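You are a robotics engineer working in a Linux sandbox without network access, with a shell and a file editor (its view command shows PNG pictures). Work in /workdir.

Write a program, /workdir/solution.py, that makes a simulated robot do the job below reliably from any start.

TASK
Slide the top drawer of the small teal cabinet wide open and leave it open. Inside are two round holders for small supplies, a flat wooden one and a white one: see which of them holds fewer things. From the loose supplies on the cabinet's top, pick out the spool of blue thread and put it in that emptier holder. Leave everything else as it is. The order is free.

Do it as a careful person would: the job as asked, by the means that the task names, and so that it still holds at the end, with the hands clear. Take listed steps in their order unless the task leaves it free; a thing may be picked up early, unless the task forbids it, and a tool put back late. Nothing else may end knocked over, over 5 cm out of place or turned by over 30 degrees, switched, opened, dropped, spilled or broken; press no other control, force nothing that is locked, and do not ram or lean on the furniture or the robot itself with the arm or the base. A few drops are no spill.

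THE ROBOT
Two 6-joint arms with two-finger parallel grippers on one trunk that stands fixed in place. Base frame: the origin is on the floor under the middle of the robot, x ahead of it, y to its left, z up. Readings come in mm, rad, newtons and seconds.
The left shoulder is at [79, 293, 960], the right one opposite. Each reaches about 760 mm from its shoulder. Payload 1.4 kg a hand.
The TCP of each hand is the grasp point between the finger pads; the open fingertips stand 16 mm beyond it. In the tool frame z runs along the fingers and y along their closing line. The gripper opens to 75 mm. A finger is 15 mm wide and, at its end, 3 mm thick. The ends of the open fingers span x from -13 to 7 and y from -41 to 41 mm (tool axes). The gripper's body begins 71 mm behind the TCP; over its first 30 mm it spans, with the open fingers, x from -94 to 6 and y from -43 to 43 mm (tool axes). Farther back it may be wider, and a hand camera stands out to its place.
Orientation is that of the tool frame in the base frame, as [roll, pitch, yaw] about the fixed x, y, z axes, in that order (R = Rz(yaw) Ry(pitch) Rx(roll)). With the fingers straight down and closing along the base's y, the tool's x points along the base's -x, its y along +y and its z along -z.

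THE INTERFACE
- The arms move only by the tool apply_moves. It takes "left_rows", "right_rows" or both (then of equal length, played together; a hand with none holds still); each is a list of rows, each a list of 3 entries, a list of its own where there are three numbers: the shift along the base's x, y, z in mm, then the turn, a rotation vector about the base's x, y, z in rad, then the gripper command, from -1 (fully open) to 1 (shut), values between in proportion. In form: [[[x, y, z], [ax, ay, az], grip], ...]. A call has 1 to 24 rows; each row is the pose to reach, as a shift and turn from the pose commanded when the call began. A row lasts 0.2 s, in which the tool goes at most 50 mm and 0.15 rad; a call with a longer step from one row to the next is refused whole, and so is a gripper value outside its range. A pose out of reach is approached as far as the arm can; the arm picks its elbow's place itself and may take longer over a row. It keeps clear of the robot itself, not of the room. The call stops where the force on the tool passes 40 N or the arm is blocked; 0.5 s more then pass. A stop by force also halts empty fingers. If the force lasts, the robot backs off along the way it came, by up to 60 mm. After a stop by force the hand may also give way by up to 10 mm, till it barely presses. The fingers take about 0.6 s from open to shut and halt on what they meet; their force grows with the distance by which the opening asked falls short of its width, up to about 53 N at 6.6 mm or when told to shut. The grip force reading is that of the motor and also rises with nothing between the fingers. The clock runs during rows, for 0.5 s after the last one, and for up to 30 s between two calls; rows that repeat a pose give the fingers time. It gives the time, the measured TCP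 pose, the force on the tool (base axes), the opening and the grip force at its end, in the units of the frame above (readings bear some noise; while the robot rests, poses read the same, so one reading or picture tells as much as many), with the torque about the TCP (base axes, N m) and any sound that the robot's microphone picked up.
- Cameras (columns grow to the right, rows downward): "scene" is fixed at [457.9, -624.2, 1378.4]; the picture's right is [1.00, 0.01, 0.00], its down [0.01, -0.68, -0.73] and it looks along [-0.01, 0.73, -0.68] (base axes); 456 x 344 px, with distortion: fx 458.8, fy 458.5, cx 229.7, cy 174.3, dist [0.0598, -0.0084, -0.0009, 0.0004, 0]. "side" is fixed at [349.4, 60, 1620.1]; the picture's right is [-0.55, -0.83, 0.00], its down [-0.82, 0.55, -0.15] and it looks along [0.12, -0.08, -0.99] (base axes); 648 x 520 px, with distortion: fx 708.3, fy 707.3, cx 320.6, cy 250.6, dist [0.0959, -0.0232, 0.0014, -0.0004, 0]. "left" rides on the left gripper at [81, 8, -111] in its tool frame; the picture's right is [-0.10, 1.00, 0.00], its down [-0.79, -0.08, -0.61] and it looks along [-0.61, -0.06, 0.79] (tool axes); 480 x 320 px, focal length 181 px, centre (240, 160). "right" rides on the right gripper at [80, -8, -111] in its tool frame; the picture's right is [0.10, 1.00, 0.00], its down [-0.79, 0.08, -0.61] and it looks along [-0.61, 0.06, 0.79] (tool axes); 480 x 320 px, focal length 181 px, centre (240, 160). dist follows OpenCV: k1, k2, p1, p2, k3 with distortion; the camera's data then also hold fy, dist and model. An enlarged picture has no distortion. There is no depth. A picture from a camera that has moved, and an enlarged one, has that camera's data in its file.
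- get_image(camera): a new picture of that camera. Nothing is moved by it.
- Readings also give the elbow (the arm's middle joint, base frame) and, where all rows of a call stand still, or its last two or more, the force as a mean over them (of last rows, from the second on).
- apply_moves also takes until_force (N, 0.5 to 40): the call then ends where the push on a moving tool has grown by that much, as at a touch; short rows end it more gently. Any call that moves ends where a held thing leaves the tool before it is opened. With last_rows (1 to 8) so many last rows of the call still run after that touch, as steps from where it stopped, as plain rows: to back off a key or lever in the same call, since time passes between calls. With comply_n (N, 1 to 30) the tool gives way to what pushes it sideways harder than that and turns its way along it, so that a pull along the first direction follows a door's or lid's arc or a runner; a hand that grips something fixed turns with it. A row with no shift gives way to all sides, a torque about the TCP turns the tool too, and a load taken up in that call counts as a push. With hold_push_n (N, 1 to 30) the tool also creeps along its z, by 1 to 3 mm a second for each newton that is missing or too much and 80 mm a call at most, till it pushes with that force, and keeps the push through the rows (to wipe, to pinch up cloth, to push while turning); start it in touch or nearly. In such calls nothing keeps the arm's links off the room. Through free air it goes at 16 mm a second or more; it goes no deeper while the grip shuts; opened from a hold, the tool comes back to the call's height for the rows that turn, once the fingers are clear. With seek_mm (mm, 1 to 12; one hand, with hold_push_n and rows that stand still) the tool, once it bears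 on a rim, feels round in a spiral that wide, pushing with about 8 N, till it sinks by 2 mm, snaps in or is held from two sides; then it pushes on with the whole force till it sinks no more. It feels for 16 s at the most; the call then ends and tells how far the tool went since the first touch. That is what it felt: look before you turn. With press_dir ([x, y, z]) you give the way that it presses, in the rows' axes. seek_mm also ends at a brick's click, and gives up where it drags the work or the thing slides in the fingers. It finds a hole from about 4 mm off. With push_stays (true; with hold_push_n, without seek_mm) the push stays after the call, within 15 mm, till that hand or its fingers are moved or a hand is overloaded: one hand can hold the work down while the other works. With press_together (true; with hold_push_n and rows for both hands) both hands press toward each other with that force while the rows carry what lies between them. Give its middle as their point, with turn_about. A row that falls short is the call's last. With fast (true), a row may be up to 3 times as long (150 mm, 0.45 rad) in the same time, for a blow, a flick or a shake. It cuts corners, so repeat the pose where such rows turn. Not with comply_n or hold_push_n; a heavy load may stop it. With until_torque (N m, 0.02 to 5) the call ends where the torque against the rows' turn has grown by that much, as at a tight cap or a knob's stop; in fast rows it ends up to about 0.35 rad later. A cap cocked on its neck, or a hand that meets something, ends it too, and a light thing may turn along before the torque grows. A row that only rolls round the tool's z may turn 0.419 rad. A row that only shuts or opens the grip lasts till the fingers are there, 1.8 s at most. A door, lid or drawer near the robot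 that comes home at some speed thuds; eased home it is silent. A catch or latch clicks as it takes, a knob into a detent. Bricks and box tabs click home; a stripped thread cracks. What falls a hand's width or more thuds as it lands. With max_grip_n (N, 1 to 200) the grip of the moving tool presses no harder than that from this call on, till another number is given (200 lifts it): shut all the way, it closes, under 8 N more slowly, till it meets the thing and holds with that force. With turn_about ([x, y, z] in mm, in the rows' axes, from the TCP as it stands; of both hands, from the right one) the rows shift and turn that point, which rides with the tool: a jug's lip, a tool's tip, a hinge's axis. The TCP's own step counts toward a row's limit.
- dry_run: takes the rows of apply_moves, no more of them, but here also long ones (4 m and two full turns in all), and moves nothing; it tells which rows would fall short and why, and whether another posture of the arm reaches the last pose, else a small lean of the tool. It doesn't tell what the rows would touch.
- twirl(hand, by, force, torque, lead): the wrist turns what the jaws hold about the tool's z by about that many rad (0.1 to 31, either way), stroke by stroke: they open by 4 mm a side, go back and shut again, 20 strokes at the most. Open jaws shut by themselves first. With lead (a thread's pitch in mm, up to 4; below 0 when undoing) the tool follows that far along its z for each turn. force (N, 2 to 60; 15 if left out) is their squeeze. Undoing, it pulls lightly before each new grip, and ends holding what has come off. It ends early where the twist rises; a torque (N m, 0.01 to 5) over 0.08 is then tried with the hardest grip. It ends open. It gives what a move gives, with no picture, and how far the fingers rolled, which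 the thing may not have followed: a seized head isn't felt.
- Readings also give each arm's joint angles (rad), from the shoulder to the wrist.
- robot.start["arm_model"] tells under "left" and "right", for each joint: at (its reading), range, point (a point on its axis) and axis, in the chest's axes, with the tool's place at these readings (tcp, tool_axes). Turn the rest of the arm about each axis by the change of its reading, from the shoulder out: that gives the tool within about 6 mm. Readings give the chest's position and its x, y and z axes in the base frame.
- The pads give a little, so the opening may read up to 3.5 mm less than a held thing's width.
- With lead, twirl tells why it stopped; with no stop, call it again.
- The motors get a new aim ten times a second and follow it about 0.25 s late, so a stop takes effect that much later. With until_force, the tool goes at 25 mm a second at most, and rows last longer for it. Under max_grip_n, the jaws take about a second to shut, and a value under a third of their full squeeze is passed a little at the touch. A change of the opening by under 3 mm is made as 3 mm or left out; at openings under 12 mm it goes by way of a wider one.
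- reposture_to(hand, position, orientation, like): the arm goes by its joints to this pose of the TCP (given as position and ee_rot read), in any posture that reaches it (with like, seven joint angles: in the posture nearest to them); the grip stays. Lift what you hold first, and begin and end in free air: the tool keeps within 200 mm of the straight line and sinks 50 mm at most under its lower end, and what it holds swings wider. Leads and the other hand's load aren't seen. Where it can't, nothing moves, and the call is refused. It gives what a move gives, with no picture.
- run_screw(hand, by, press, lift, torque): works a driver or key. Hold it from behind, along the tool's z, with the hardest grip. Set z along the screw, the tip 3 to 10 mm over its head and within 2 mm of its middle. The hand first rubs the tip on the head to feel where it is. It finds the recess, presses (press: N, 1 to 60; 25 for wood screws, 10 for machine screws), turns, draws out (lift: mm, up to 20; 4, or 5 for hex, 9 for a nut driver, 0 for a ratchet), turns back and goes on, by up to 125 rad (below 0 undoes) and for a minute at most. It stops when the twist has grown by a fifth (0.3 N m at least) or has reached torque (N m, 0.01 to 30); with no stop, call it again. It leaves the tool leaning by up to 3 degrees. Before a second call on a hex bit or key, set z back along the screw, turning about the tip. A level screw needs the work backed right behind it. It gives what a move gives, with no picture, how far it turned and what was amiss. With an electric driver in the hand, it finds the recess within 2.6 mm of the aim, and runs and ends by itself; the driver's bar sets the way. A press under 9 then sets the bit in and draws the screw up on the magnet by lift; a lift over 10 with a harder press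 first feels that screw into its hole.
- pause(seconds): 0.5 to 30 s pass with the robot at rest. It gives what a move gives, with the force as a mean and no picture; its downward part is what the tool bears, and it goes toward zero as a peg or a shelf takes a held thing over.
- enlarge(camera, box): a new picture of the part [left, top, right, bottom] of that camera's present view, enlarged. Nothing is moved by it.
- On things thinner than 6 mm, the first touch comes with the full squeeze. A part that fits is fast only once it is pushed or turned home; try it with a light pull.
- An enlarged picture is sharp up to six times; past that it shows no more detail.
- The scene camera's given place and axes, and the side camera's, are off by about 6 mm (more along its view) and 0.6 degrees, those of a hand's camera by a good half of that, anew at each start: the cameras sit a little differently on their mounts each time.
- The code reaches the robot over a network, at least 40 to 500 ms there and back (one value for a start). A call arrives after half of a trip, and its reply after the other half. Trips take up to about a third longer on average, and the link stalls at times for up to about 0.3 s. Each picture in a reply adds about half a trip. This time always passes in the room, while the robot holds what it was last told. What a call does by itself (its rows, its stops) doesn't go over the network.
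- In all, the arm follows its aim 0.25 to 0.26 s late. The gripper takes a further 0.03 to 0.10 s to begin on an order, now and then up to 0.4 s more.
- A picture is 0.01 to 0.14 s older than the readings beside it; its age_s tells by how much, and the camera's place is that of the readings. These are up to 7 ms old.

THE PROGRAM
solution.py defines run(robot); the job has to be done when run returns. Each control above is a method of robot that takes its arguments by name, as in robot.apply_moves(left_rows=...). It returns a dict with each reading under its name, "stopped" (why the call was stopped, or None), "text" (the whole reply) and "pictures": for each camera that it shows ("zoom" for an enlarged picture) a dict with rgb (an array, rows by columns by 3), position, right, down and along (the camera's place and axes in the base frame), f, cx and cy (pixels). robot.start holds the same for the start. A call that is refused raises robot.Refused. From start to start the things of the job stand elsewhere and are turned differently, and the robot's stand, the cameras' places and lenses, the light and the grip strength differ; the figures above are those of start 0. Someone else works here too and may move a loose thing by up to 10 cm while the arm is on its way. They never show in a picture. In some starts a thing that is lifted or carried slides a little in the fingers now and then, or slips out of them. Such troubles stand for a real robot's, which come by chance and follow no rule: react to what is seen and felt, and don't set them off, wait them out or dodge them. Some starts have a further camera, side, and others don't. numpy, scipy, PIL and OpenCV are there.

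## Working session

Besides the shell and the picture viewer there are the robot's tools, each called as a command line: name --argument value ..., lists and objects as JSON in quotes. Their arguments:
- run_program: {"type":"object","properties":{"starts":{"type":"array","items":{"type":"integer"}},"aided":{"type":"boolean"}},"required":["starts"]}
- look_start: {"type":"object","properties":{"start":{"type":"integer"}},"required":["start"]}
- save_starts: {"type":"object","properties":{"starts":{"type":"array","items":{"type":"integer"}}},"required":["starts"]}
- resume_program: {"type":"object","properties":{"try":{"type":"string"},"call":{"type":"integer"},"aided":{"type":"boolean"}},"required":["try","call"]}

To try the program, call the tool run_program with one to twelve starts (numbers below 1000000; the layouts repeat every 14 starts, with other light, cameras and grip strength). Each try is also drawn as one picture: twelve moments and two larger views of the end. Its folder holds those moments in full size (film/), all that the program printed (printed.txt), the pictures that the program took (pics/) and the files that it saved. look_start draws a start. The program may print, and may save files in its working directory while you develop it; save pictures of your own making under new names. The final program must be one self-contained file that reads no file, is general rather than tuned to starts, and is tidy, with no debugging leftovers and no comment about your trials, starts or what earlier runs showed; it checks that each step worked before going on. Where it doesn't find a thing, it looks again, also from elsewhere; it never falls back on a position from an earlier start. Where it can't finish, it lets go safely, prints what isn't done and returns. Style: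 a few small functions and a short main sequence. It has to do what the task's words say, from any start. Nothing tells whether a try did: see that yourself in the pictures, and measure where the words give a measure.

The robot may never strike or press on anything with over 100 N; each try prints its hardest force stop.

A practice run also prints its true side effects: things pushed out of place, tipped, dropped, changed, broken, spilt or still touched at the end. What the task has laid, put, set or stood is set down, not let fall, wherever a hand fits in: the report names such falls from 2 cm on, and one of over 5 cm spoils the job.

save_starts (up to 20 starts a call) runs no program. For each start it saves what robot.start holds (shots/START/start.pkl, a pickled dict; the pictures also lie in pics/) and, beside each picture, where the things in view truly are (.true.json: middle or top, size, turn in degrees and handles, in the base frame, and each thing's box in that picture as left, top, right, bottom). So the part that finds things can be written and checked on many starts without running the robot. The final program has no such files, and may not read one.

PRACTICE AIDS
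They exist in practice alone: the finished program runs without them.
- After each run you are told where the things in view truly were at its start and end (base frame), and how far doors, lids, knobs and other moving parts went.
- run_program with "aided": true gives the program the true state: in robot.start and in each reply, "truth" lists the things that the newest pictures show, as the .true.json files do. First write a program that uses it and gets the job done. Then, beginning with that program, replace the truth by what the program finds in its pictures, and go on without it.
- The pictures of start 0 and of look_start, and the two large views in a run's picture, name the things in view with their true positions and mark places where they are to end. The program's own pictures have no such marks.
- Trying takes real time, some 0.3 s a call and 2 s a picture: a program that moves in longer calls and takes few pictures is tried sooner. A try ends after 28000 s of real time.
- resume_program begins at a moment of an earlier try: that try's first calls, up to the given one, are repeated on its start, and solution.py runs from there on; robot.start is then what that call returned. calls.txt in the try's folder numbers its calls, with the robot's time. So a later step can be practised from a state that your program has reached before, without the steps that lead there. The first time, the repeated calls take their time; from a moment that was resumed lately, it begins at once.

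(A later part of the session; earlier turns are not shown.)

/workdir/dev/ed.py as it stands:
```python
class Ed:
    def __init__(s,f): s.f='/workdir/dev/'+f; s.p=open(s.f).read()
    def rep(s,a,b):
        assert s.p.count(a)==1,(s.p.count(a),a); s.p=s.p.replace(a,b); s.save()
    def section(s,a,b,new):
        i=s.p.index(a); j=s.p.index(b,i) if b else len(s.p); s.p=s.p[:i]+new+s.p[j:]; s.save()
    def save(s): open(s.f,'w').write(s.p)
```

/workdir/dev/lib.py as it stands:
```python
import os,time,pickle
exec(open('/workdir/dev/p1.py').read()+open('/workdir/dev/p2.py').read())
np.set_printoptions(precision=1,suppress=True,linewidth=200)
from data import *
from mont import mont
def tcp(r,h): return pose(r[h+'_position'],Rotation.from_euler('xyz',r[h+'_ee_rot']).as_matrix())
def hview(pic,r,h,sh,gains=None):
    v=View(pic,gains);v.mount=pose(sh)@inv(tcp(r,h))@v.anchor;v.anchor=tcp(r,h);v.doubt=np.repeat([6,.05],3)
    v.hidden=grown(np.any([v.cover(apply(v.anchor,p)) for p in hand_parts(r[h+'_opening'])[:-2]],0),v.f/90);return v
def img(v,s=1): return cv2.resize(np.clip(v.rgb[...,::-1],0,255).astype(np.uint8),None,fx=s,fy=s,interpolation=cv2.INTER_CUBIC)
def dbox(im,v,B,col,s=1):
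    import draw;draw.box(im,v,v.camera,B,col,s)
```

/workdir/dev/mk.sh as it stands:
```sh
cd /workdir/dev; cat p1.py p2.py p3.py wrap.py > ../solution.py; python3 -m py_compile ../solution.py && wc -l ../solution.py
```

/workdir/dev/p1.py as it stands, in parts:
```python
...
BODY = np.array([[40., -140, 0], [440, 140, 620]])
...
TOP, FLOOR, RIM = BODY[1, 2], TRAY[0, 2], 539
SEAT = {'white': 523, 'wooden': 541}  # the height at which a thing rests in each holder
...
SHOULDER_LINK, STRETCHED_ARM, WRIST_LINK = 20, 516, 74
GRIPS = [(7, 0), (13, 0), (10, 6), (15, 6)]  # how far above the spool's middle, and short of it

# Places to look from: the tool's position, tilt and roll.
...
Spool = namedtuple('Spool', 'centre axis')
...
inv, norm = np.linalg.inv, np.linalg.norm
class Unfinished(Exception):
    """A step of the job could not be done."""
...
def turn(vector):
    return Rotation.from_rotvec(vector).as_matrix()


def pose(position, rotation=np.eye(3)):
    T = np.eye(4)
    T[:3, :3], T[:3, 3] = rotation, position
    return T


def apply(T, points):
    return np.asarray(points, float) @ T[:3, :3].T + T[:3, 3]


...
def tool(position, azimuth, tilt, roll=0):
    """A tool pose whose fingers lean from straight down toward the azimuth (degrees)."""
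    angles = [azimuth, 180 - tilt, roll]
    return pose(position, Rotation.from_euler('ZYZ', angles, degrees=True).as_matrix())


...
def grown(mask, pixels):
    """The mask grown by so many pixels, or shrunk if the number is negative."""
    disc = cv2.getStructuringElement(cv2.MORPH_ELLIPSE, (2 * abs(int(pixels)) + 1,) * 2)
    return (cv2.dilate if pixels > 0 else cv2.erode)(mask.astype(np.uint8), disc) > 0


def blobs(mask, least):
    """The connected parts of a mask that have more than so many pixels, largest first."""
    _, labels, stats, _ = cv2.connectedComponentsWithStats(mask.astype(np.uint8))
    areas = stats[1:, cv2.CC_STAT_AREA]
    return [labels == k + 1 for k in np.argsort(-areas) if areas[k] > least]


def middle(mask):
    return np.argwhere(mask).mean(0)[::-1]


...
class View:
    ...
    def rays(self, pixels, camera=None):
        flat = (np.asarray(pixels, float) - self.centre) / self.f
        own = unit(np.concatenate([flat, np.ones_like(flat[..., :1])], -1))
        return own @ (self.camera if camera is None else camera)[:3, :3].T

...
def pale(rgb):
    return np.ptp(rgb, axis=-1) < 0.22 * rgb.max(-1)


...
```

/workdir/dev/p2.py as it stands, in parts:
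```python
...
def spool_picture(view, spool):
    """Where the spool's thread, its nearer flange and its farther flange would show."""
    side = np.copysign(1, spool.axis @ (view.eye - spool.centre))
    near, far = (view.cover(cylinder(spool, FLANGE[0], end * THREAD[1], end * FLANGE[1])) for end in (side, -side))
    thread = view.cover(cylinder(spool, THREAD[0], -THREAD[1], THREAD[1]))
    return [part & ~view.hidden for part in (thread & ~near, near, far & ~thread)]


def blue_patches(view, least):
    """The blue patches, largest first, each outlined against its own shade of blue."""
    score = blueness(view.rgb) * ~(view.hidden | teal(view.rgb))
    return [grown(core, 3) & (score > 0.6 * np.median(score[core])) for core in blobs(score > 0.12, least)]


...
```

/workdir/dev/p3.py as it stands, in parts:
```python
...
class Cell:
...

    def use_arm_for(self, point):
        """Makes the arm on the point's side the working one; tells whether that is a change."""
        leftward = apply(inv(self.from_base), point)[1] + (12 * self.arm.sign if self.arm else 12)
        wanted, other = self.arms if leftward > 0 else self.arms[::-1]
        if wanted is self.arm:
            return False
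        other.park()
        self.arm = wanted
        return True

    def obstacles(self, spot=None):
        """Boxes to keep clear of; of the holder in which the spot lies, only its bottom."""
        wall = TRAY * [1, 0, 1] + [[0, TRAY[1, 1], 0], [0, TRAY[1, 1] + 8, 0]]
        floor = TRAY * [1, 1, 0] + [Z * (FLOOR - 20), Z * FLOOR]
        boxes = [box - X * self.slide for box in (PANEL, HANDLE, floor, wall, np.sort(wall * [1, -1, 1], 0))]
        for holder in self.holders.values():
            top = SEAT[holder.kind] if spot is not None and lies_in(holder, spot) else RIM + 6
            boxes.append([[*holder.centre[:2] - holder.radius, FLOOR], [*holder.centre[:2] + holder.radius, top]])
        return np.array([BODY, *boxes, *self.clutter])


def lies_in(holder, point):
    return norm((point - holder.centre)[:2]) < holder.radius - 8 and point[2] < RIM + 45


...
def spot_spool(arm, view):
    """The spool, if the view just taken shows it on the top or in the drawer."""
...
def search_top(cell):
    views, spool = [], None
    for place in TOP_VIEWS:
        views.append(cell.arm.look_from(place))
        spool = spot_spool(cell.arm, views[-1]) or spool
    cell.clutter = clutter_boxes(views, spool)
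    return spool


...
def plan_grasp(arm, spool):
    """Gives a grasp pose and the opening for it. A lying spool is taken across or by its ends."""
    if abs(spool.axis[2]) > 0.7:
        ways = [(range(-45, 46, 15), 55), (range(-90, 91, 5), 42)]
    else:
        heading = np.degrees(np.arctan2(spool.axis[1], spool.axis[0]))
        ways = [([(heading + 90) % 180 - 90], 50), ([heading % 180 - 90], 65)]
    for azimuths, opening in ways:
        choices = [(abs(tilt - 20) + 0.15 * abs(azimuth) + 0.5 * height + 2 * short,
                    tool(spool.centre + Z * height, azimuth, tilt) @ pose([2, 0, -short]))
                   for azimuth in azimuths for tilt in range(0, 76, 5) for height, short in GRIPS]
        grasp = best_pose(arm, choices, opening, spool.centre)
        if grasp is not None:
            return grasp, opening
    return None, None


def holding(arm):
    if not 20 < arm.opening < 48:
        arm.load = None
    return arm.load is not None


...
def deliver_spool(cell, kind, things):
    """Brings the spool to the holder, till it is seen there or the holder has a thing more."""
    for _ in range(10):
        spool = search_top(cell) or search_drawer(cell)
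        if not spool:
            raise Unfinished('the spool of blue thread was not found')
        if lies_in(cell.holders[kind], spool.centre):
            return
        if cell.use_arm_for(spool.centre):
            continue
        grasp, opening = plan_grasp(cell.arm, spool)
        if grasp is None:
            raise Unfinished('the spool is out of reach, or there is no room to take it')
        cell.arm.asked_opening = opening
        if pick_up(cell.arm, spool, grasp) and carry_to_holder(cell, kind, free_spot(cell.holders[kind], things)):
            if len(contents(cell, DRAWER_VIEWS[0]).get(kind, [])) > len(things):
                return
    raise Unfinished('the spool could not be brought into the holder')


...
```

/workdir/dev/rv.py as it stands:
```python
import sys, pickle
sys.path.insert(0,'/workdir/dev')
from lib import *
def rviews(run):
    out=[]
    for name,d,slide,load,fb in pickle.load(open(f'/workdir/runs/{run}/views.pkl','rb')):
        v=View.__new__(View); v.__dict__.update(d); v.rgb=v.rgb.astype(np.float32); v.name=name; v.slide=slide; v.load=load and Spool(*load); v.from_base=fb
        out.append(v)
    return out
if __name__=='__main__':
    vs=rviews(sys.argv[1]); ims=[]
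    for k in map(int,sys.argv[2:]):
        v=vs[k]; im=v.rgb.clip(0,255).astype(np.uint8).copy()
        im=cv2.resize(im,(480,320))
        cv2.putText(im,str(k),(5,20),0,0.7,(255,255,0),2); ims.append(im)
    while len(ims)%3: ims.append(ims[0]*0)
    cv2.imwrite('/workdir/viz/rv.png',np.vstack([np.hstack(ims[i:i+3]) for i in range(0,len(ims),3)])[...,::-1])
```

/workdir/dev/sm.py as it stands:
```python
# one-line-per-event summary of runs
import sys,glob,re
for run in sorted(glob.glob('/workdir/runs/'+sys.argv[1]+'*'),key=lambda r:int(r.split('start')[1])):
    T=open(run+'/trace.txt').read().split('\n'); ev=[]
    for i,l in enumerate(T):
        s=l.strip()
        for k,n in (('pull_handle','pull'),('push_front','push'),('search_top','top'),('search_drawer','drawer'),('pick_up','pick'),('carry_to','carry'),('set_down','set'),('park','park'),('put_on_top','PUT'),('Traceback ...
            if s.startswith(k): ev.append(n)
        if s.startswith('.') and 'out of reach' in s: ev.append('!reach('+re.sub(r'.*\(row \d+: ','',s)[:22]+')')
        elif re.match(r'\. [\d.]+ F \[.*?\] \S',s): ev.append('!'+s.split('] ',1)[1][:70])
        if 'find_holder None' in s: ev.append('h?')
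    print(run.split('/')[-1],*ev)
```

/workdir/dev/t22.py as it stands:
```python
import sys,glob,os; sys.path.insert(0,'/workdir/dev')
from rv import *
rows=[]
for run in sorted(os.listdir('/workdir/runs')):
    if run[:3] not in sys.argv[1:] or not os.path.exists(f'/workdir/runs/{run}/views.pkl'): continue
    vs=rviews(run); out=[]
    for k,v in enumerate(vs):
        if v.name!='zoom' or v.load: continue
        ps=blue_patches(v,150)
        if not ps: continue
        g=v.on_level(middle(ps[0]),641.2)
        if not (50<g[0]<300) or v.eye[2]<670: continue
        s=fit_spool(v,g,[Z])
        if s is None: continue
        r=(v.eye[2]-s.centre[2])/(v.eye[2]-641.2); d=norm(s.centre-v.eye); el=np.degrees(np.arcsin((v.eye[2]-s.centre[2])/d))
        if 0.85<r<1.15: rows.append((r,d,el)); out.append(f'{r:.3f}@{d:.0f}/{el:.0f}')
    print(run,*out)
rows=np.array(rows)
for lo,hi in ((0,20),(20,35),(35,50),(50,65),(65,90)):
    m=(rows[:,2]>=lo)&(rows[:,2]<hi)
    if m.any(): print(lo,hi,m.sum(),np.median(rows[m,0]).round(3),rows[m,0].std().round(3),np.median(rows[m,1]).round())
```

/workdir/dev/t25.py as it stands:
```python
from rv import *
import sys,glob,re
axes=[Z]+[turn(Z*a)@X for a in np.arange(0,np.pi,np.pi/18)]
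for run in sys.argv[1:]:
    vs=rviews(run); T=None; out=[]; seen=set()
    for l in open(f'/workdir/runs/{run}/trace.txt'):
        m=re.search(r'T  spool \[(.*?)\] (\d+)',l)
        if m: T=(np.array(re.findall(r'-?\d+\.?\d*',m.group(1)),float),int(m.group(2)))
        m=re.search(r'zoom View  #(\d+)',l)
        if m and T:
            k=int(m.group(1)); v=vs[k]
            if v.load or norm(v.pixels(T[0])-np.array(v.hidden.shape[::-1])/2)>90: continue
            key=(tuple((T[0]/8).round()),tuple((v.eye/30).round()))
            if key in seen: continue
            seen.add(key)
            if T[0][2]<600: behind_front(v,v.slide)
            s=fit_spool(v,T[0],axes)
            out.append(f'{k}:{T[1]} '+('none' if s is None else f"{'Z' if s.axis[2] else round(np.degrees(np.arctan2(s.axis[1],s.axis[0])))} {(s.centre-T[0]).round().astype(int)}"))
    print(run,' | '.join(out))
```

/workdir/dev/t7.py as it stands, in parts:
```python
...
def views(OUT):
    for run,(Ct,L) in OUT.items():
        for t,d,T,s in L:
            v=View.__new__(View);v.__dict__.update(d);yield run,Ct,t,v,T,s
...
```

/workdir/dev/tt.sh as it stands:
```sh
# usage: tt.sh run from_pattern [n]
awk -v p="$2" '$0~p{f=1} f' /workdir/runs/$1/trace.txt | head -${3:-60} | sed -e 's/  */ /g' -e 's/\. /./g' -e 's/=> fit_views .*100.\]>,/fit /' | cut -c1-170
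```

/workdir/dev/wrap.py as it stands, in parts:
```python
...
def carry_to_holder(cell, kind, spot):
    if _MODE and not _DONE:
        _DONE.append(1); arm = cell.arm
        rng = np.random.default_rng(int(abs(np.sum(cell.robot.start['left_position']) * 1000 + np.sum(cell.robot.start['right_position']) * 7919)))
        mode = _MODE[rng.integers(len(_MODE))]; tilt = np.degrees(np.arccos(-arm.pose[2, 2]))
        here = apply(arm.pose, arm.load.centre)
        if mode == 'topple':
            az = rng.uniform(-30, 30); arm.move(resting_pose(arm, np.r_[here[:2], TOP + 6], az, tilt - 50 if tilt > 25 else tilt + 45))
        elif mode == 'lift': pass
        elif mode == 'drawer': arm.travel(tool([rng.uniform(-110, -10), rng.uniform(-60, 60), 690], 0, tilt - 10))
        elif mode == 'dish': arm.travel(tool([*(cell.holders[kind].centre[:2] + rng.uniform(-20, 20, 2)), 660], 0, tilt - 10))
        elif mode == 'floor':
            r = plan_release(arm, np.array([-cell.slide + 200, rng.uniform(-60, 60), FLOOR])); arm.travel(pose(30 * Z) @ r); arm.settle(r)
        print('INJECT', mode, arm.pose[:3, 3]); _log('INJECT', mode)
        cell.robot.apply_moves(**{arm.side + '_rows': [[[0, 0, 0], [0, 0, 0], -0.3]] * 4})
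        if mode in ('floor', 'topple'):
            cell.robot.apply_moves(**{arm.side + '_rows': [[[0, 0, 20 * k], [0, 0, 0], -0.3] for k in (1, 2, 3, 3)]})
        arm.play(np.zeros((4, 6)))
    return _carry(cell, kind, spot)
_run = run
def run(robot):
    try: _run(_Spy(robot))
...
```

```bash
cd /workdir/dev; cat > t26.py <<'E'
from rv import *
import sys
vs=rviews(sys.argv[1]); guess=np.array(eval(sys.argv[2]),float); ims=[]
axes=[Z]+[turn(Z*a)@X for a in np.arange(0,np.pi,np.pi/6)]
for k in map(int,sys.argv[3:]):
    view=vs[k]; im=img(view); print(k,view.eye)
    for patch in blue_patches(view,150)[:1]:
        im[patch^grown(patch,-1)]=(0,0,255)
        for axis in axes:
            aim, scale = middle(patch), 1
            for _ in range(4):
                spool = Spool(view.eye + scale * norm(guess - view.eye) * view.rays(aim), axis)
                thread, near, far = spool_picture(view, spool)
                if not thread.any(): break
                aim = aim + middle(patch) - middle(thread)
                scale *= np.sqrt(thread.sum() / patch.sum())
            print('  ',axis,round((thread & patch).sum() / (thread | patch).sum(),2),round(scale,2),round(pale(view.rgb[near]).mean(),2),np.mean(np.log(view.rgb[near | far].min(-1) + 10)).round(2))
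    ims.append(cv2.resize(im,(480,320)))
cv2.imwrite('../viz/rv.png',np.hstack(ims))
E
python3 t26.py 018_start49 9,86,529 35 42 44
```

```text
35 [-62.1  -95.51 869.26]
   [0. 0. 1.] 0.5 0.53 0.45 3.91
   [1. 0. 0.] 0.52 0.79 0.98 3.68
   [0.87 0.5  0.  ] 0.58 0.75 0.95 3.79
   [0.5  0.87 0.  ] 0.61 0.72 0.87 3.84
   [0. 1. 0.] 0.67 0.73 0.83 3.69
   [-0.5   0.87  0.  ] 0.65 0.77 0.74 3.69
   [-0.87  0.5   0.  ] 0.59 0.8 0.8 3.73
42 [-235.06   36.66  820.86]
   [0. 0. 1.] 0.64 0.8 0.96 4.18
   [1. 0. 0.] 0.65 0.87 0.99 4.4
   [0.87 0.5  0.  ] 0.61 0.88 0.73 4.27
   [0.5  0.87 0.  ] 0.62 0.96 0.2 4.03
   [0. 1. 0.] 0.71 1.03 0.17 3.97
   [-0.5   0.87  0.  ] 0.7 1.02 0.53 4.29
   [-0.87  0.5   0.  ] 0.66 0.95 0.81 4.44
44 [-156.33   51.46  680.26]
   [0. 0. 1.] 0.48 0.86 0.99 4.0
   [1. 0. 0.] 0.51 0.79 0.98 4.19
   [0.87 0.5  0.  ] 0.52 0.8 0.67 4.11
   [0.5  0.87 0.  ] 0.5 0.92 0.33 3.98
   [0. 1. 0.] 0.56 1.02 0.36 4.01
   [-0.5   0.87  0.  ] 0.57 1.01 0.48 4.22
   [-0.87  0.5   0.  ] 0.52 0.91 0.82 4.29
```

View /workdir/viz/rv.png

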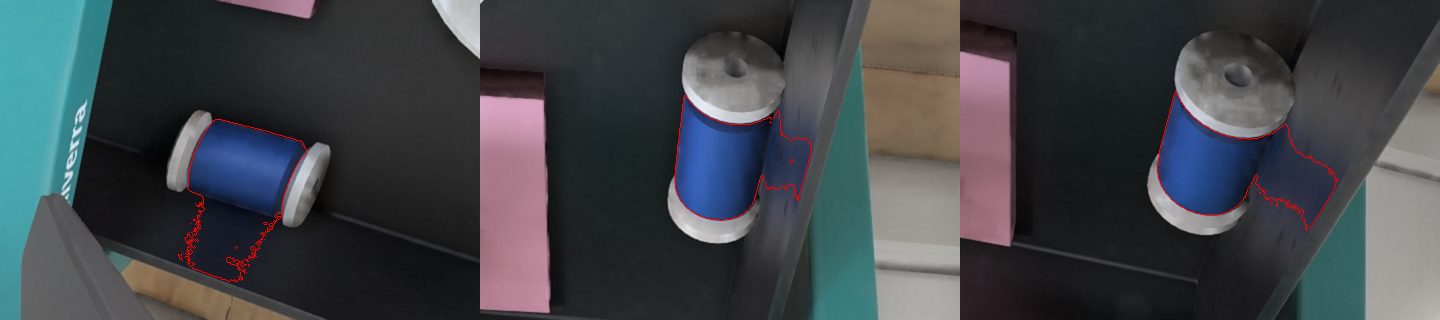

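```bash
cd /workdir/dev; python3 - <<'E'
from ed import Ed
e=Ed('p2.py')
e.rep("    return [grown(core, 3) & (score > 0.6 * np.median(score[core])) for core in blobs(score > 0.12, least)]",
"    cores = blobs(score > 0.12, least)\n    return [grown(core, 3) & (score > 0.58 * np.percentile(score[core], 80)) for core in cores]")
E
python3 t25.py 018_start49 018_start45 018_start47; python3 t22.py 013 014 016 | tail -5
```

```text
018_start49 13:0 Z [ 3  5 -1] | 16:0 Z [ 7  6 -3] | 18:0 Z [6 2 0] | 20:0 Z [2 1 2] | 22:0 Z [2 0 2] | 24:0 Z [ 4  4 -2] | 27:0 Z [ 5  3 -3] | 29:0 Z [4 1 0] | 31:0 Z [2 0 2] | 33:0 Z [2 0 3] | 35:90 170 [-3 -6 18] | 38:90 0 [-7 -6 13] | 42:90 140 [-1  5  4] | 44:90 10 [-22  -3  16] | 50:90 0 [-7 -6 13]
018_start45 12:0 Z [ 5 -3  1] | 15:0 Z [ 6 -3  0] | 17:0 Z [ 6 -2  3] | 19:0 Z [ 5 -3  0] | 21:0 Z [ 6 -4  2] | 23:0 Z [ 5 -4  1] | 26:0 Z [ 9 -5 -3] | 28:0 Z [ 7 -3  2] | 30:0 Z [ 5 -3  2] | 32:0 Z [ 6 -3  2] | 34:0 80 [ -246  -236 -1544] | 42:0 Z [  1  -3 -10] | 45:0 Z [11 -3 -9] | 48:0 Z [12 -3 -9] | 61:0 Z [ 14  -1 -15] | 64:0 Z [ 13  -1 -10] | 70:0 Z [ -9 -28 -67] | 76:0 Z [  0 -21 -49]
018_start47 10:0 Z [ 6  3 -1] | 12:0 Z [ 8  4 -2] | 14:0 Z [8 1 2] | 16:0 Z [6 2 2] | 18:0 Z [6 2 2] | 20:90 130 [ 2  2 -6] | 22:90 130 [  4   7 -17]
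016_start38 0.997@321/46 1.016@462/41 0.996@433/24 0.981@272/15 1.006@369/40 1.022@512/37 1.000@492/21
0 20 9 0.981 0.015 207.0
20 35 61 0.991 0.012 383.0
35 50 65 1.006 0.01 404.0
50 65 12 1.006 0.011 311.0
```

```bash
cd /workdir/dev; python3 - <<'E'
from ed import Ed
e=Ed('p2.py')
e.rep("0.58 * np.percentile(score[core], 80)","0.58 * np.percentile(score[core], 70)")
e=Ed('p3.py')
e.rep("if not 20 < arm.opening < 48:","if not 12 < arm.opening < 48:")
e.rep("spool = spot_spool(cell.arm, views[-1]) or spool","spool = spool or spot_spool(cell.arm, views[-1])")
e.rep('''    def use_arm_for(self, point):
        """Makes the arm on the point's side the working one; tells whether that is a change."""
        leftward = apply(inv(self.from_base), point)[1] + (12 * self.arm.sign if self.arm else 12)
''','''    def use_arm_for(self, point, favour=12):
        """Makes the arm on the point's side the working one, counting the side of the present one
        as wider by the favour; tells whether that is a change."""
        leftward = apply(inv(self.from_base), point)[1] + favour * (self.arm or self.arms[0]).sign
''')
e.rep('''        for holder in self.holders.values():
            top = SEAT[holder.kind] if spot is not None and lies_in(holder, spot) else RIM + 6
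            boxes.append([[*holder.centre[:2] - holder.radius, FLOOR], [*holder.centre[:2] + holder.radius, top]])
''','''        for holder, angle in itertools.product(self.holders.values(), np.radians([18, 45, 72])):
            top = SEAT[holder.kind] if spot is not None and lies_in(holder, spot) else RIM + 6
            half = (holder.radius + 4) * np.array([np.cos(angle), np.sin(angle)])
            boxes.append([[*holder.centre[:2] - half, FLOOR], [*holder.centre[:2] + half, top]])
''')
e.section("    if abs(spool.axis[2]) > 0.7:","        grasp = best_pose",'''    if abs(spool.axis[2]) > 0.7:
        grips, ways = STANDING_GRIPS, [(range(-45, 46, 15), 55), (range(-90, 91, 5), 42)]
    else:
        heading = np.degrees(np.arctan2(spool.axis[1], spool.axis[0])) % 180 + np.array([-180, 0])
        grips, ways = LYING_GRIPS, [(heading, 45), ((heading + 270) % 360 - 180, 58)]
    for azimuths, opening in ways:
        choices = [(abs(tilt - 20) + 0.15 * abs(azimuth) + 0.5 * height + 2 * short,
                    tool(spool.centre + Z * height, azimuth, tilt) @ pose([2, 0, -short]))
                   for azimuth in azimuths for tilt in range(0, 76, 5) for height, short in grips]
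''')
e.rep('''    for _ in range(10):
        spool = search_top''','''    last_resort = False
    for _ in range(10):
        spool = search_top''')
e.rep('''        if cell.use_arm_for(spool.centre):
            continue
        grasp, opening = plan_grasp(cell.arm, spool)
        if grasp is None:
            raise Unfinished('the spool is out of reach, or there is no room to take it')
''','''        if not last_resort and cell.use_arm_for(spool.centre):
            continue
        grasp, opening = plan_grasp(cell.arm, spool)
        if grasp is None:
            if last_resort or not cell.use_arm_for(spool.centre, favour=-120):
                raise Unfinished('the spool is out of reach, or there is no room to take it')
            last_resort = True
            continue
''')
e=Ed('p1.py')
e.rep("GRIPS = [(7, 0), (13, 0), (10, 6), (15, 6)]  # how far above the spool's middle, and short of it\n",
"\n# Where the fingers may take the spool: how far above its middle, and how far short of it.\nSTANDING_GRIPS, LYING_GRIPS = [(7, 0), (13, 0), (10, 6), (15, 6)], [(6, 0)]\n")
e=Ed('wrap.py')
e.rep("_run = run\n",'''_bp, _pg, _FAR = best_pose, plan_grasp, []
def plan_grasp(arm, spool):
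    global best_pose
    if 'far' in _MODE and not _DONE:
        best_pose = lambda a, ch, o, s: _bp(a, [c for c in ch if -c[1][2, 2] < 0.45], o, s)
    try: return _pg(arm, spool)
    finally: best_pose = _bp
_run = run
''')
e.rep("    if _MODE and not _DONE:\n        _DONE","    if 'far' in _MODE: _DONE.append(1)\n    if _MODE and not _DONE:\n        _DONE")
E
echo '["far"]' > mode.json; sh mk.sh
```

```text
1054 ../solution.py
```

run_program --starts '[48,53,54]' --aided true

```text
start 48: the program ran to its end; ended at 211 s after 174 calls; force stops 0; side effects: none; picture: runs/019_start48/film.png
truly, at the start (base frame, mm): top stationery cabinet drawer middle [728.0, 10.0, 537.0], slid to 0.0 (shut 0.0, open 315.0); thread spool middle [665.0, -52.0, 641.0], turned -42.0 degrees; embossing folder lid middle [462.0, -325.0, 810.0], turned to -0.0 degrees (shut 0.0, open 78.0); press bed middle [466.0, -325.0, 804.0], slid to 0.0 (shut 0.0, open 165.0); steel roller middle [550.0, -325.0, 829.0], turned to 0.0 degrees (shut 0.0, open 360.0); cream note paper middle [305.0, -350.0, 760.0], its own corners [[251.0, -280.0, 760.0], [251.0, -420.0, 760.0], [359.0, -420.0, 760.0], [359.0, -280.0, 760.0]], 100% lying open; crank embossing press middle [550.0, -325.0, 822.0], turned -90.0 degrees; press crank middle [550.0, -427.0, 891.0], turned to 0.0 degrees (shut 0.0, open 360.0)
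truly, at the end (base frame, mm): top stationery cabinet drawer middle [422.0, 10.0, 537.0], slid to 305.9 (shut 0.0, open 315.0); thread spool middle [653.0, 15.0, 641.0], turned -43.0 degrees; button dish middle [385.0, -35.0, 526.0], turned -90.0 degrees; cream note paper middle [305.0, -350.0, 760.0], its own corners [[251.0, -280.0, 760.0], [251.0, -420.0, 760.0], [359.0, -420.0, 760.0], [359.0, -280.0, 760.0]], 100% lying open; embossing folder lid middle [462.0, -325.0, 810.0], turned to -0.0 degrees (shut 0.0, open 78.0); press bed middle [466.0, -325.0, 804.0], slid to 0.0 (shut 0.0, open 165.0); steel roller middle [550.0, -325.0, 829.0], turned to 0.0 degrees (shut 0.0, open 360.0); crank embossing press middle [550.0, -325.0, 822.0], turned -90.0 degrees
truly, parts that move: top stationery cabinet drawer slides from 0 (shut) to 315 (open) mm: 0 at the start, 0 to 305.9 on the way, 305.9 at the end; embossing folder lid turns from 0 (shut) to 78 (open) degrees: -0 at the start, -0 to -0 on the way, -0 at the end; press bed slides from 0 (shut) to 165 (open) mm: 0 at the start, 0 to 0 on the way, 0 at the end; steel roller turns from 0 (shut) to 360 (open) degrees: 0 at the start, 0 to 0 on the way, 0 at the end; press crank turns from 0 (shut) to 360 (open) degrees: 0 at the start, 0 to 0 on the way, 0 at the end; second stationery cabinet drawer slides from 0 (shut) to 315 (open) mm: 0 at the start, 0 to 0 on the way, 0 at the end; third stationery cabinet drawer slides from 0 (shut) to 315 (open) mm: 0 at the start, 0 to 0 on the way, 0 at the end; fourth stationery cabinet drawer slides from 0 (shut) to 315 (open) mm: 0 at the start, 0 to 0 on the way, 0 at the end
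The wooden holder has 3 things, the white one 0.
Not done: the spool could not be brought into the holder.

start 53: the program ran to its end; ended at 310 s after 203 calls; force stops 11, the hardest at 40 N; side effects: none; picture: runs/019_start53/film.png
truly, at the start (base frame, mm): top stationery cabinet drawer middle [728.0, -40.0, 537.0], slid to 0.0 (shut 0.0, open 315.0); thread spool middle [652.0, 75.0, 641.0], turned 152.0 degrees; embossing folder lid middle [462.0, -375.0, 810.0], turned to -0.0 degrees (shut 0.0, open 78.0); press bed middle [466.0, -375.0, 804.0], slid to 0.0 (shut 0.0, open 165.0); cream note paper middle [305.0, -400.0, 760.0], its own corners [[251.0, -330.0, 760.0], [251.0, -470.0, 760.0], [359.0, -470.0, 760.0], [359.0, -330.0, 760.0]], 100% lying open; steel roller middle [550.0, -375.0, 829.0], turned to 0.0 degrees (shut 0.0, open 360.0); crank embossing press middle [550.0, -375.0, 822.0], turned -90.0 degrees; press crank middle [550.0, -477.0, 891.0], turned to 0.0 degrees (shut 0.0, open 360.0)
truly, at the end (base frame, mm): top stationery cabinet drawer middle [425.0, -40.0, 537.0], slid to 302.2 (shut 0.0, open 315.0); thread spool middle [715.0, 7.0, 641.0], turned 153.0 degrees; button dish middle [425.0, -89.0, 526.0], turned -91.0 degrees; cream note paper middle [305.0, -400.0, 760.0], its own corners [[251.0, -330.0, 760.0], [251.0, -470.0, 760.0], [359.0, -470.0, 760.0], [359.0, -330.0, 760.0]], 100% lying open; embossing folder lid middle [462.0, -375.0, 810.0], turned to -0.0 degrees (shut 0.0, open 78.0); press bed middle [466.0, -375.0, 804.0], slid to 0.0 (shut 0.0, open 165.0); steel roller middle [550.0, -375.0, 829.0], turned to 0.0 degrees (shut 0.0, open 360.0); crank embossing press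 middle [550.0, -375.0, 822.0], turned -90.0 degrees; press crank middle [550.0, -477.0, 891.0], turned to 0.0 degrees (shut 0.0, open 360.0)
truly, parts that move: top stationery cabinet drawer slides from 0 (shut) to 315 (open) mm: 0 at the start, 0 to 302.2 on the way, 302.2 at the end; embossing folder lid turns from 0 (shut) to 78 (open) degrees: -0 at the start, -0 to -0 on the way, -0 at the end; press bed slides from 0 (shut) to 165 (open) mm: 0 at the start, 0 to 0 on the way, 0 at the end; steel roller turns from 0 (shut) to 360 (open) degrees: 0 at the start, 0 to 0 on the way, 0 at the end; press crank turns from 0 (shut) to 360 (open) degrees: 0 at the start, 0 to 0 on the way, 0 at the end; second stationery cabinet drawer slides from 0 (shut) to 315 (open) mm: 0 at the start, 0 to 0 on the way, 0 at the end; third stationery cabinet drawer slides from 0 (shut) to 315 (open) mm: 0 at the start, 0 to 0 on the way, 0 at the end; fourth stationery cabinet drawer slides from 0 (shut) to 315 (open) mm: 0 at the start, 0 to 0 on the way, 0 at the end
The wooden holder has 3 things, the white one 0.
Not done: the spool could not be brought into the holder.

start 54: the program ran to its end; ended at 274 s after 190 calls; force stops 0; side effects: none; picture: runs/019_start54/film.png
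truly, at the start (base frame, mm): top stationery cabinet drawer middle [678.0, 10.0, 537.0], slid to 0.0 (shut 0.0, open 315.0); thread spool middle [577.0, -64.0, 641.0], turned 146.0 degrees; embossing folder lid middle [412.0, -325.0, 810.0], turned to -0.0 degrees (shut 0.0, open 78.0); press bed middle [416.0, -325.0, 804.0], slid to 0.0 (shut 0.0, open 165.0); steel roller middle [500.0, -325.0, 829.0], turned to 0.0 degrees (shut 0.0, open 360.0); cream note paper middle [255.0, -350.0, 760.0], its own corners [[201.0, -280.0, 760.0], [201.0, -420.0, 760.0], [309.0, -420.0, 760.0], [309.0, -280.0, 760.0]], 100% lying open; crank embossing press middle [500.0, -325.0, 822.0], turned -90.0 degrees; press crank middle [500.0, -427.0, 891.0], turned to 0.0 degrees (shut 0.0, open 360.0); eraser middle [620.0, -108.0, 626.0], turned -90.0 degrees; glue stick middle [700.0, -118.0, 668.0], turned -90.0 degrees; pink washi tape roll middle [710.0, -8.0, 627.0], turned -90.0 degrees; punch catch drawer middle [549.0, -580.0, 767.0], slid to 0.0 (shut 0.0, open 100.0)
truly, at the end (base frame, mm): top stationery cabinet drawer middle [368.0, 10.0, 537.0], slid to 309.8 (shut 0.0, open 315.0); thread spool middle [577.0, -64.0, 641.0], turned 146.0 degrees; button dish middle [331.0, -35.0, 526.0], turned -90.0 degrees; embossing folder lid middle [412.0, -325.0, 810.0], turned to -0.0 degrees (shut 0.0, open 78.0); press bed middle [416.0, -325.0, 804.0], slid to 0.0 (shut 0.0, open 165.0); cream note paper middle [255.0, -350.0, 760.0], its own corners [[201.0, -280.0, 760.0], [201.0, -420.0, 760.0], [309.0, -420.0, 760.0], [309.0, -280.0, 760.0]], 100% lying open; steel roller middle [500.0, -325.0, 829.0], turned to 0.0 degrees (shut 0.0, open 360.0); press crank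 middle [500.0, -427.0, 891.0], turned to 0.0 degrees (shut 0.0, open 360.0); crank embossing press middle [500.0, -325.0, 822.0], turned -90.0 degrees; punch lever middle [585.0, -580.0, 833.0], turned to -0.0 degrees (shut 0.0, open 15.0); punch catch drawer middle [549.0, -580.0, 767.0], slid to 0.0 (shut 0.0, open 100.0)
truly, parts that move: top stationery cabinet drawer slides from 0 (shut) to 315 (open) mm: 0 at the start, 0 to 309.8 on the way, 309.8 at the end; embossing folder lid turns from 0 (shut) to 78 (open) degrees: -0 at the start, -0 to -0 on the way, -0 at the end; press bed slides from 0 (shut) to 165 (open) mm: 0 at the start, 0 to 0 on the way, 0 at the end; steel roller turns from 0 (shut) to 360 (open) degrees: 0 at the start, 0 to 0 on the way, 0 at the end; press crank turns from 0 (shut) to 360 (open) degrees: 0 at the start, 0 to 0 on the way, 0 at the end; punch catch drawer slides from 0 (shut) to 100 (open) mm: 0 at the start, 0 to 0 on the way, 0 at the end; punch lever turns from 0 (shut) to 15 (open) degrees: -0 at the start, -0 to -0 on the way, -0 at the end; second stationery cabinet drawer slides from 0 (shut) to 315 (open) mm: 0 at the start, 0 to 0 on the way, 0 at the end
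The wooden holder has 3 things, the white one 0.
Not done: the spool could not be brought into the holder.
```

```bash
cd /workdir; python3 dev/sm.py 019 | cut -c1-500; sh dev/tt.sh 019_start53 '^ plan_grasp' 400 | grep -v "fit_views\|spot_spool\|zoom" | awk '/plan_grasp/{c++} c==2' | head -50
```

```text
019_start48 park pull push top park top pick top park top pick top pick top pick top pick top pick top pick top pick park
019_start53 park pull push top park top pick top !reach(the arm is stretched; ) park top pick top pick top pick !stopped in row 2 (right hand): the force on the tool passed its limit  !stopped in row 1 (right hand): the force on the tool passed its limit  !stopped in row 2 (right hand): the force on the tool passed its limit  top pick !stopped in row 1 (right hand): the force on the tool passed its limit  !stopped in row 2 (right hand): the force on the tool passed its limit  top pick !stopped i
019_start54 park pull push top park top pick top pick top pick top pick top pick top pick top pick top pick top pick park
 plan_grasp left Spool[[146.3 43.641.9], [0.0.1.]] 
 => [None,None] 
 park left 
 move left <[-91.5 -55.6 893.6] z[ 66.-1.-75.]> 
 .110.8 F [0.0, 0.0, -1.4] 
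 => True at <[-93.9 -52.4 876.1] z[ 65.0.-76.]> open 75.1
 move left <[-281.1 333.4 960.] z[ 17.-0.-98.]> 
 .115.0 F [2.3, -0.3, 1.2] 
 => True at <[-277.9 330.1 970.8] z[ 19.-3.-98.]> open 75.1
 search_top Cell 
 move right <[ 10.-10.790.] z[ 57.0.-82.]> 150 
 .119.1 F [-6.2, -5.4, 1.2] 
 => True at <[ 11.8 -10.798.8] z[ 46.5.-89.]> open 75.1
 T spool [143.9 40.4 641.] 0 n dish [-146.1 -55.6 526.] 0 302.2
 => look View err [ 1.5 -10.7 -10.6 -2.8 5.4 0.4] pose <[ 8.6 -10.801.5] z[ 45.6.-89.]> #26
 => fit_spool None 
 => fit_spool Spool[[145.2 47.9 642.6], [0.0.1.]] 
 => Spool[[145.9 48.4 641.6], [0.0.1.]] 
 move right <[-100.-40.840.] z[ 37.0.-93.]> 150 
 .123.5 F [4.4, 2.9, -1.0] 
 => True at <[-101.-40.2 829.5] z[ 36.-5.-93.]> open 75.1
 T spool [143.9 40.4 641.] 0 n dish [-146.1 -55.6 526.] 0 302.2
 => look View err [-3.1 -9.5 -9.2 -2.9 5.1 0.2] pose <[-105.4 -39.2 831.3] z[ 37.-5.-93.]> #29
 move right <[-100.50.780.] z[ 64.0.-77.]> 150 
 .127.3 F [-0.7, -2.1, 0.5] 
 => True at <[-102.5 47.9 786.2] z[ 64.-10.-76.]> open 75.1
 T spool [143.9 40.4 641.] 0 302.2
 => look View err [ 4.4 -11.2 -14.-3.4 4.9 0.6] pose <[-95.1 46.2 781.1] z[ 64.-10.-76.]> #30
 => clutter_boxes [[161, 65, 620, 225, 111, 638], [83, -49, 620, 117, 15, 638], [164, -40, 620, 231, -15, 638], [164, -37, 620, 177, -21, 720]] 
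 => Spool[[145.9 48.4 641.6], [0.0.1.]] 
```

```bash
cd /workdir; for r in 48 54; do echo == $r; sh dev/tt.sh 019_start$r '^ plan_grasp' 600 | grep -v "fit_views" | awk '/plan_grasp/{c++} c==3' | head -22; done
```

```text
== 48
 plan_grasp left Spool[[ 81.3 4.2 641.6], [0.0.1.]] 
 => [<[ 80.4 4.2 646.8] z[ 91.0.-42.]>,55] 
 pick_up left Spool[[ 81.3 4.2 641.6], [0.0.1.]] <[ 80.4 4.2 646.8] z[ 91.0.-42.]> 
 move left <[ 17.4.2 696.3] z[ 91.0.-42.]> 150 
 .120.5 F [-3.6, 3.1, 3.3] 
 => True at <[ 16.3 3.6 696.2] z[ 91.1.-42.]> open 54.7
 T spool [ 77.8.641.] 0 305.9
 => look View err [ 5.4 1.7 -8.4 0.4 1.8 -0.5] pose <[ 20.8 0.8 693.8] z[ 91.-0.-42.]> #37
 spot_spool left View 
 => zoom View #38
 => fit_spool Spool[[ 88.4 4.6 642.5], [0.0.1.]] 
 => Spool[[ 88.9 4.6 642.4], [0.0.1.]] 
 move left <[ 56.3 4.6 662.4] z[ 91.0.-42.]> 60 
 .122.7 F [-4.6, 2.7, 2.8] 
 => True at <[ 55.7 2.5 664.6] z[ 91.-0.-40.]> open 54.7
 move left <[ 56.3 4.6 662.4] z[ 91.0.-42.]> 60 
 .123.7 F [-4.6, 2.3, 3.1] 
 => True at <[ 56.9 3.2 662.6] z[ 91.0.-42.]> open 54.7
 T spool [ 77.8.641.] 0 305.9
 => look View err [ 3.6 1.3 -8.5 0.3 1.6 0.2] pose <[ 57.2.9 662.8] z[ 91.1.-42.]> #39
 spot_spool left View 
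 => zoom View #40
== 54
 plan_grasp right Spool[[ 56.3 -74.8 641.7], [0.0.1.]] 
 => [<[ 55.5 -74.8 646.9] z[ 91.0.-42.]>,55] 
 pick_up right Spool[[ 56.3 -74.8 641.7], [0.0.1.]] <[ 55.5 -74.8 646.9] z[ 91.0.-42.]> 
 move right <[ -8.-74.8 696.4] z[ 91.0.-42.]> 150 
 .137.1 F [-0.1, -0.3, 2.6] 
 => True at <[ -6.6 -70.5 701.1] z[ 91.-1.-41.]> open 55.0
 T spool [ 53.9 -72.4 641.] 0 309.8
 => look View err [ 5.5 -5.7 -5.3 0.2 1.4 -0.8] pose <[ -7.2 -64.6 698.6] z[ 91.2.-42.]> #38
 spot_spool right View 
 => zoom View #39
 => fit_spool Spool[[ 62.1 -74.642.6], [0.0.1.]] 
 => Spool[[ 62.7 -74.642.6], [0.0.1.]] 
 move right <[ 30.2 -74.662.5] z[ 91.0.-42.]> 60 
 .140.5 F [-3.0, -1.3, 3.5] 
 => True at <[ 29.1 -72.8 661.7] z[ 91.0.-42.]> open 55.0
 T spool [ 53.9 -72.4 641.] 0 309.8
 => look View err [ 6.3 -6.5 -7.0.4 -1.3 -1.4] pose <[ 30.3 -73.7 659.6] z[ 93.-0.-37.]> #40
 spot_spool right View 
 => zoom View #41
 => fit_spool Spool[[ 42.7 -70.4 641.7], [-0.6 0.8 0.]] 
 => Spool[[ 40.9 -70.5 641.5], [-0.6 0.8 0.]] 
 => False 
```

```bash
cd /workdir; sh dev/tt.sh 019_start48 '^ plan_grasp' 600 | awk '/plan_grasp/{c++} c==3' | sed -n 21,28p;  sh dev/tt.sh 019_start53 '^ plan_grasp' 900 | grep -v "fit_views\|spot_spool" | awk '/plan_grasp/{c++} c==3||c==5' | awk '/plan_grasp/{f=1} /search_top/{f=0} f' | head -80
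python3 - <<'E'
import sys; sys.path.insert(0,'/workdir/dev')
from rv import *
ims=[]
for run,ks in (('019_start48',(37,39,40)),('019_start54',(38,40,41))):
    vs=rviews(run); row=[]
    for k in ks:
        im=img(vs[k]); dbox(im,vs[k],BODY,(0,0,255)); im=cv2.resize(im,(480,320)); cv2.putText(im,f'{run[-2:]}:{k}',(5,20),0,0.7,(0,255,255),2); row.append(im)
    ims.append(np.hstack(row))
cv2.imwrite('viz/rv.png',np.vstack(ims))
E
```

```text
 => fit_views fit 0.26 slide 310 
 => look View err [ 3.6 1.3 -8.5 0.3 1.6 0.2] pose <[ 57.2.9 662.8] z[ 91.1.-42.]> #39
 spot_spool left View 
 => zoom View #40
 => fit_spool Spool[[ 61.7 10.5 642.4], [-0.6 0.8 0.]] 
 => Spool[[ 60.8 10.5 642.3], [-0.6 0.8 0.]] 
 => False 
 search_top Cell 
 plan_grasp right Spool[[145.9 48.4 641.6], [0.0.1.]] 
 => [<[139.8 46.8 656.8] z[ 91.24.-34.]>,55] 
 pick_up right Spool[[145.9 48.4 641.6], [0.0.1.]] <[139.8 46.8 656.8] z[ 91.24.-34.]> 
 move right <[ 76.3 29.7 700.8] z[ 91.24.-34.]> 150 
 .131.0 F [-7.3, -4.7, 5.5] 
 => True at <[ 77.6 33.8 705.7] z[ 90.27.-35.]> open 54.7
 T spool [143.9 40.4 641.] 0 302.2
 => look View err [ 5.2 -12.4 -25.3 -1.9 5.4 0.8] pose <[ 79.32.3 694.5] z[ 89.28.-35.]> #31
 => zoom View #32
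 => fit_spool Spool[[145.9 38.3 643.3], [0.0.1.]] 
 => Spool[[146.4 38.5 643.3], [0.0.1.]] 
 move right <[108.6 28.3 670.4] z[ 91.24.-34.]> 60 
 .134.4 F [-6.4, -3.6, 4.9] 
 => True at <[108.6 31.8 672.9] z[ 90.27.-34.]> open 54.7
 move right <[108.6 28.3 670.4] z[ 91.24.-34.]> 60 
 .135.7 F [-6.9, -3.4, 4.8] 
 => True at <[109.3 27.669.1] z[ 91.23.-34.]> open 54.7
 T spool [143.9 40.4 641.] 0 302.2
 => look View err [ -3.1 -9.8 -24.4 -3.5.5 0.4] pose <[101.3 29.4 670.] z[ 91.22.-35.]> #33
 => zoom View #34
 => fit_spool Spool[[117.4 28.8 643.7], [0.3 0.9 0.]] 
 => Spool[[116.2 28.5 643.6], [0.3 0.9 0.]] 
 => False 
 plan_grasp right Spool[[143.8 48.4 641.8], [0.0.1.]] 
 => [<[137.7 46.8 657.5] z[ 88.23.-42.]>,55] 
 pick_up right Spool[[143.8 48.4 641.8], [0.0.1.]] <[137.7 46.8 657.5] z[ 88.23.-42.]> 
 move right <[ 76.5 30.4 707.1] z[ 88.23.-42.]> 150 
 .174.6 F [-4.9, -3.3, 3.6] 
 => True at <[ 77.5 34.8 712.] z[ 87.26.-42.]> open 55.1
 T spool [143.9 40.4 641.] 0 302.2
 => look View err [ 4.7 -11.8 -24.2 -1.6 5.4 0.9] pose <[ 78.8 33.6 701.7] z[ 86.28.-42.]> #49
 => zoom View #50
 => fit_spool Spool[[145.2 40.643.3], [0.0.1.]] 
 => Spool[[146.3 40.3 643.2], [0.0.1.]] 
 move right <[109.6 30.5 673.7] z[ 88.23.-42.]> 60 
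 .177.8 F [-6.0, -3.0, 2.5] 
 => True at <[110.8 33.7 676.4] z[ 88.25.-41.]> open 55.1
 move right <[109.6 30.5 673.7] z[ 88.23.-42.]> 60 
 .179.2 F [-4.2, -2.1, 3.0] 
 => True at <[109.8 29.5 671.7] z[ 87.24.-43.]> open 55.1
 T spool [143.9 40.4 641.] 0 302.2
 => look View err [ -0.7 -10.1 -23.6 -2.5 5.6 1.3] pose <[104.4 31.4 671.7] z[ 87.24.-43.]> #51
 => zoom View #52
 => fit_spool Spool[[141.8 42.3 643.8], [0.0.1.]] 
 => Spool[[142.1 42.4 643.8], [0.0.1.]] 
 move right <[136.40.8 659.5] z[ 88.23.-42.]> 60 
 .182.4 F [-6.5, -3.4, 6.8] 
 => True at <[139.3 42.8 672.1] z[ 89.23.-40.]> open 55.1
 move right <[136.40.8 659.5] z[ 88.23.-42.]> 60 
 .183.7 F [-7.3, -3.9, 4.5] stopped in row 2 (right hand): the force on the tool passed its limit at 40 N (the readings are from after the stop); the commanded pose is no
 => False at <[133.7 40.7 660.2] z[ 88.23.-41.]> open 55.1
 .184.6 F [-22.8, -12.3, 10.9] stopped in row 1 (right hand): the force on the tool passed its limit at 40 N (the readings are from after the stop); the commanded pose is
 => set_fingers None at <[133.42.3 666.3] z[ 89.24.-40.]> open 54.7
 let_go right 
 .186.0 F [13.0, 7.6, -9.3] stopped in row 2 (right hand): the force on the tool passed its limit at 40 N (the readings are from after the stop); the commanded pose is no
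 => set_fingers None at <[113.31.1 619.2] z[ 85.22.-48.]> open 72.8
 move right <[113.31.1 684.2] z[ 85.22.-48.]> {'speed': 60}
 .188.3 F [9.2, 6.1, -4.9] 
 => True at <[117.7 32.8 692.] z[ 85.22.-47.]> open 72.8
 => False 
```

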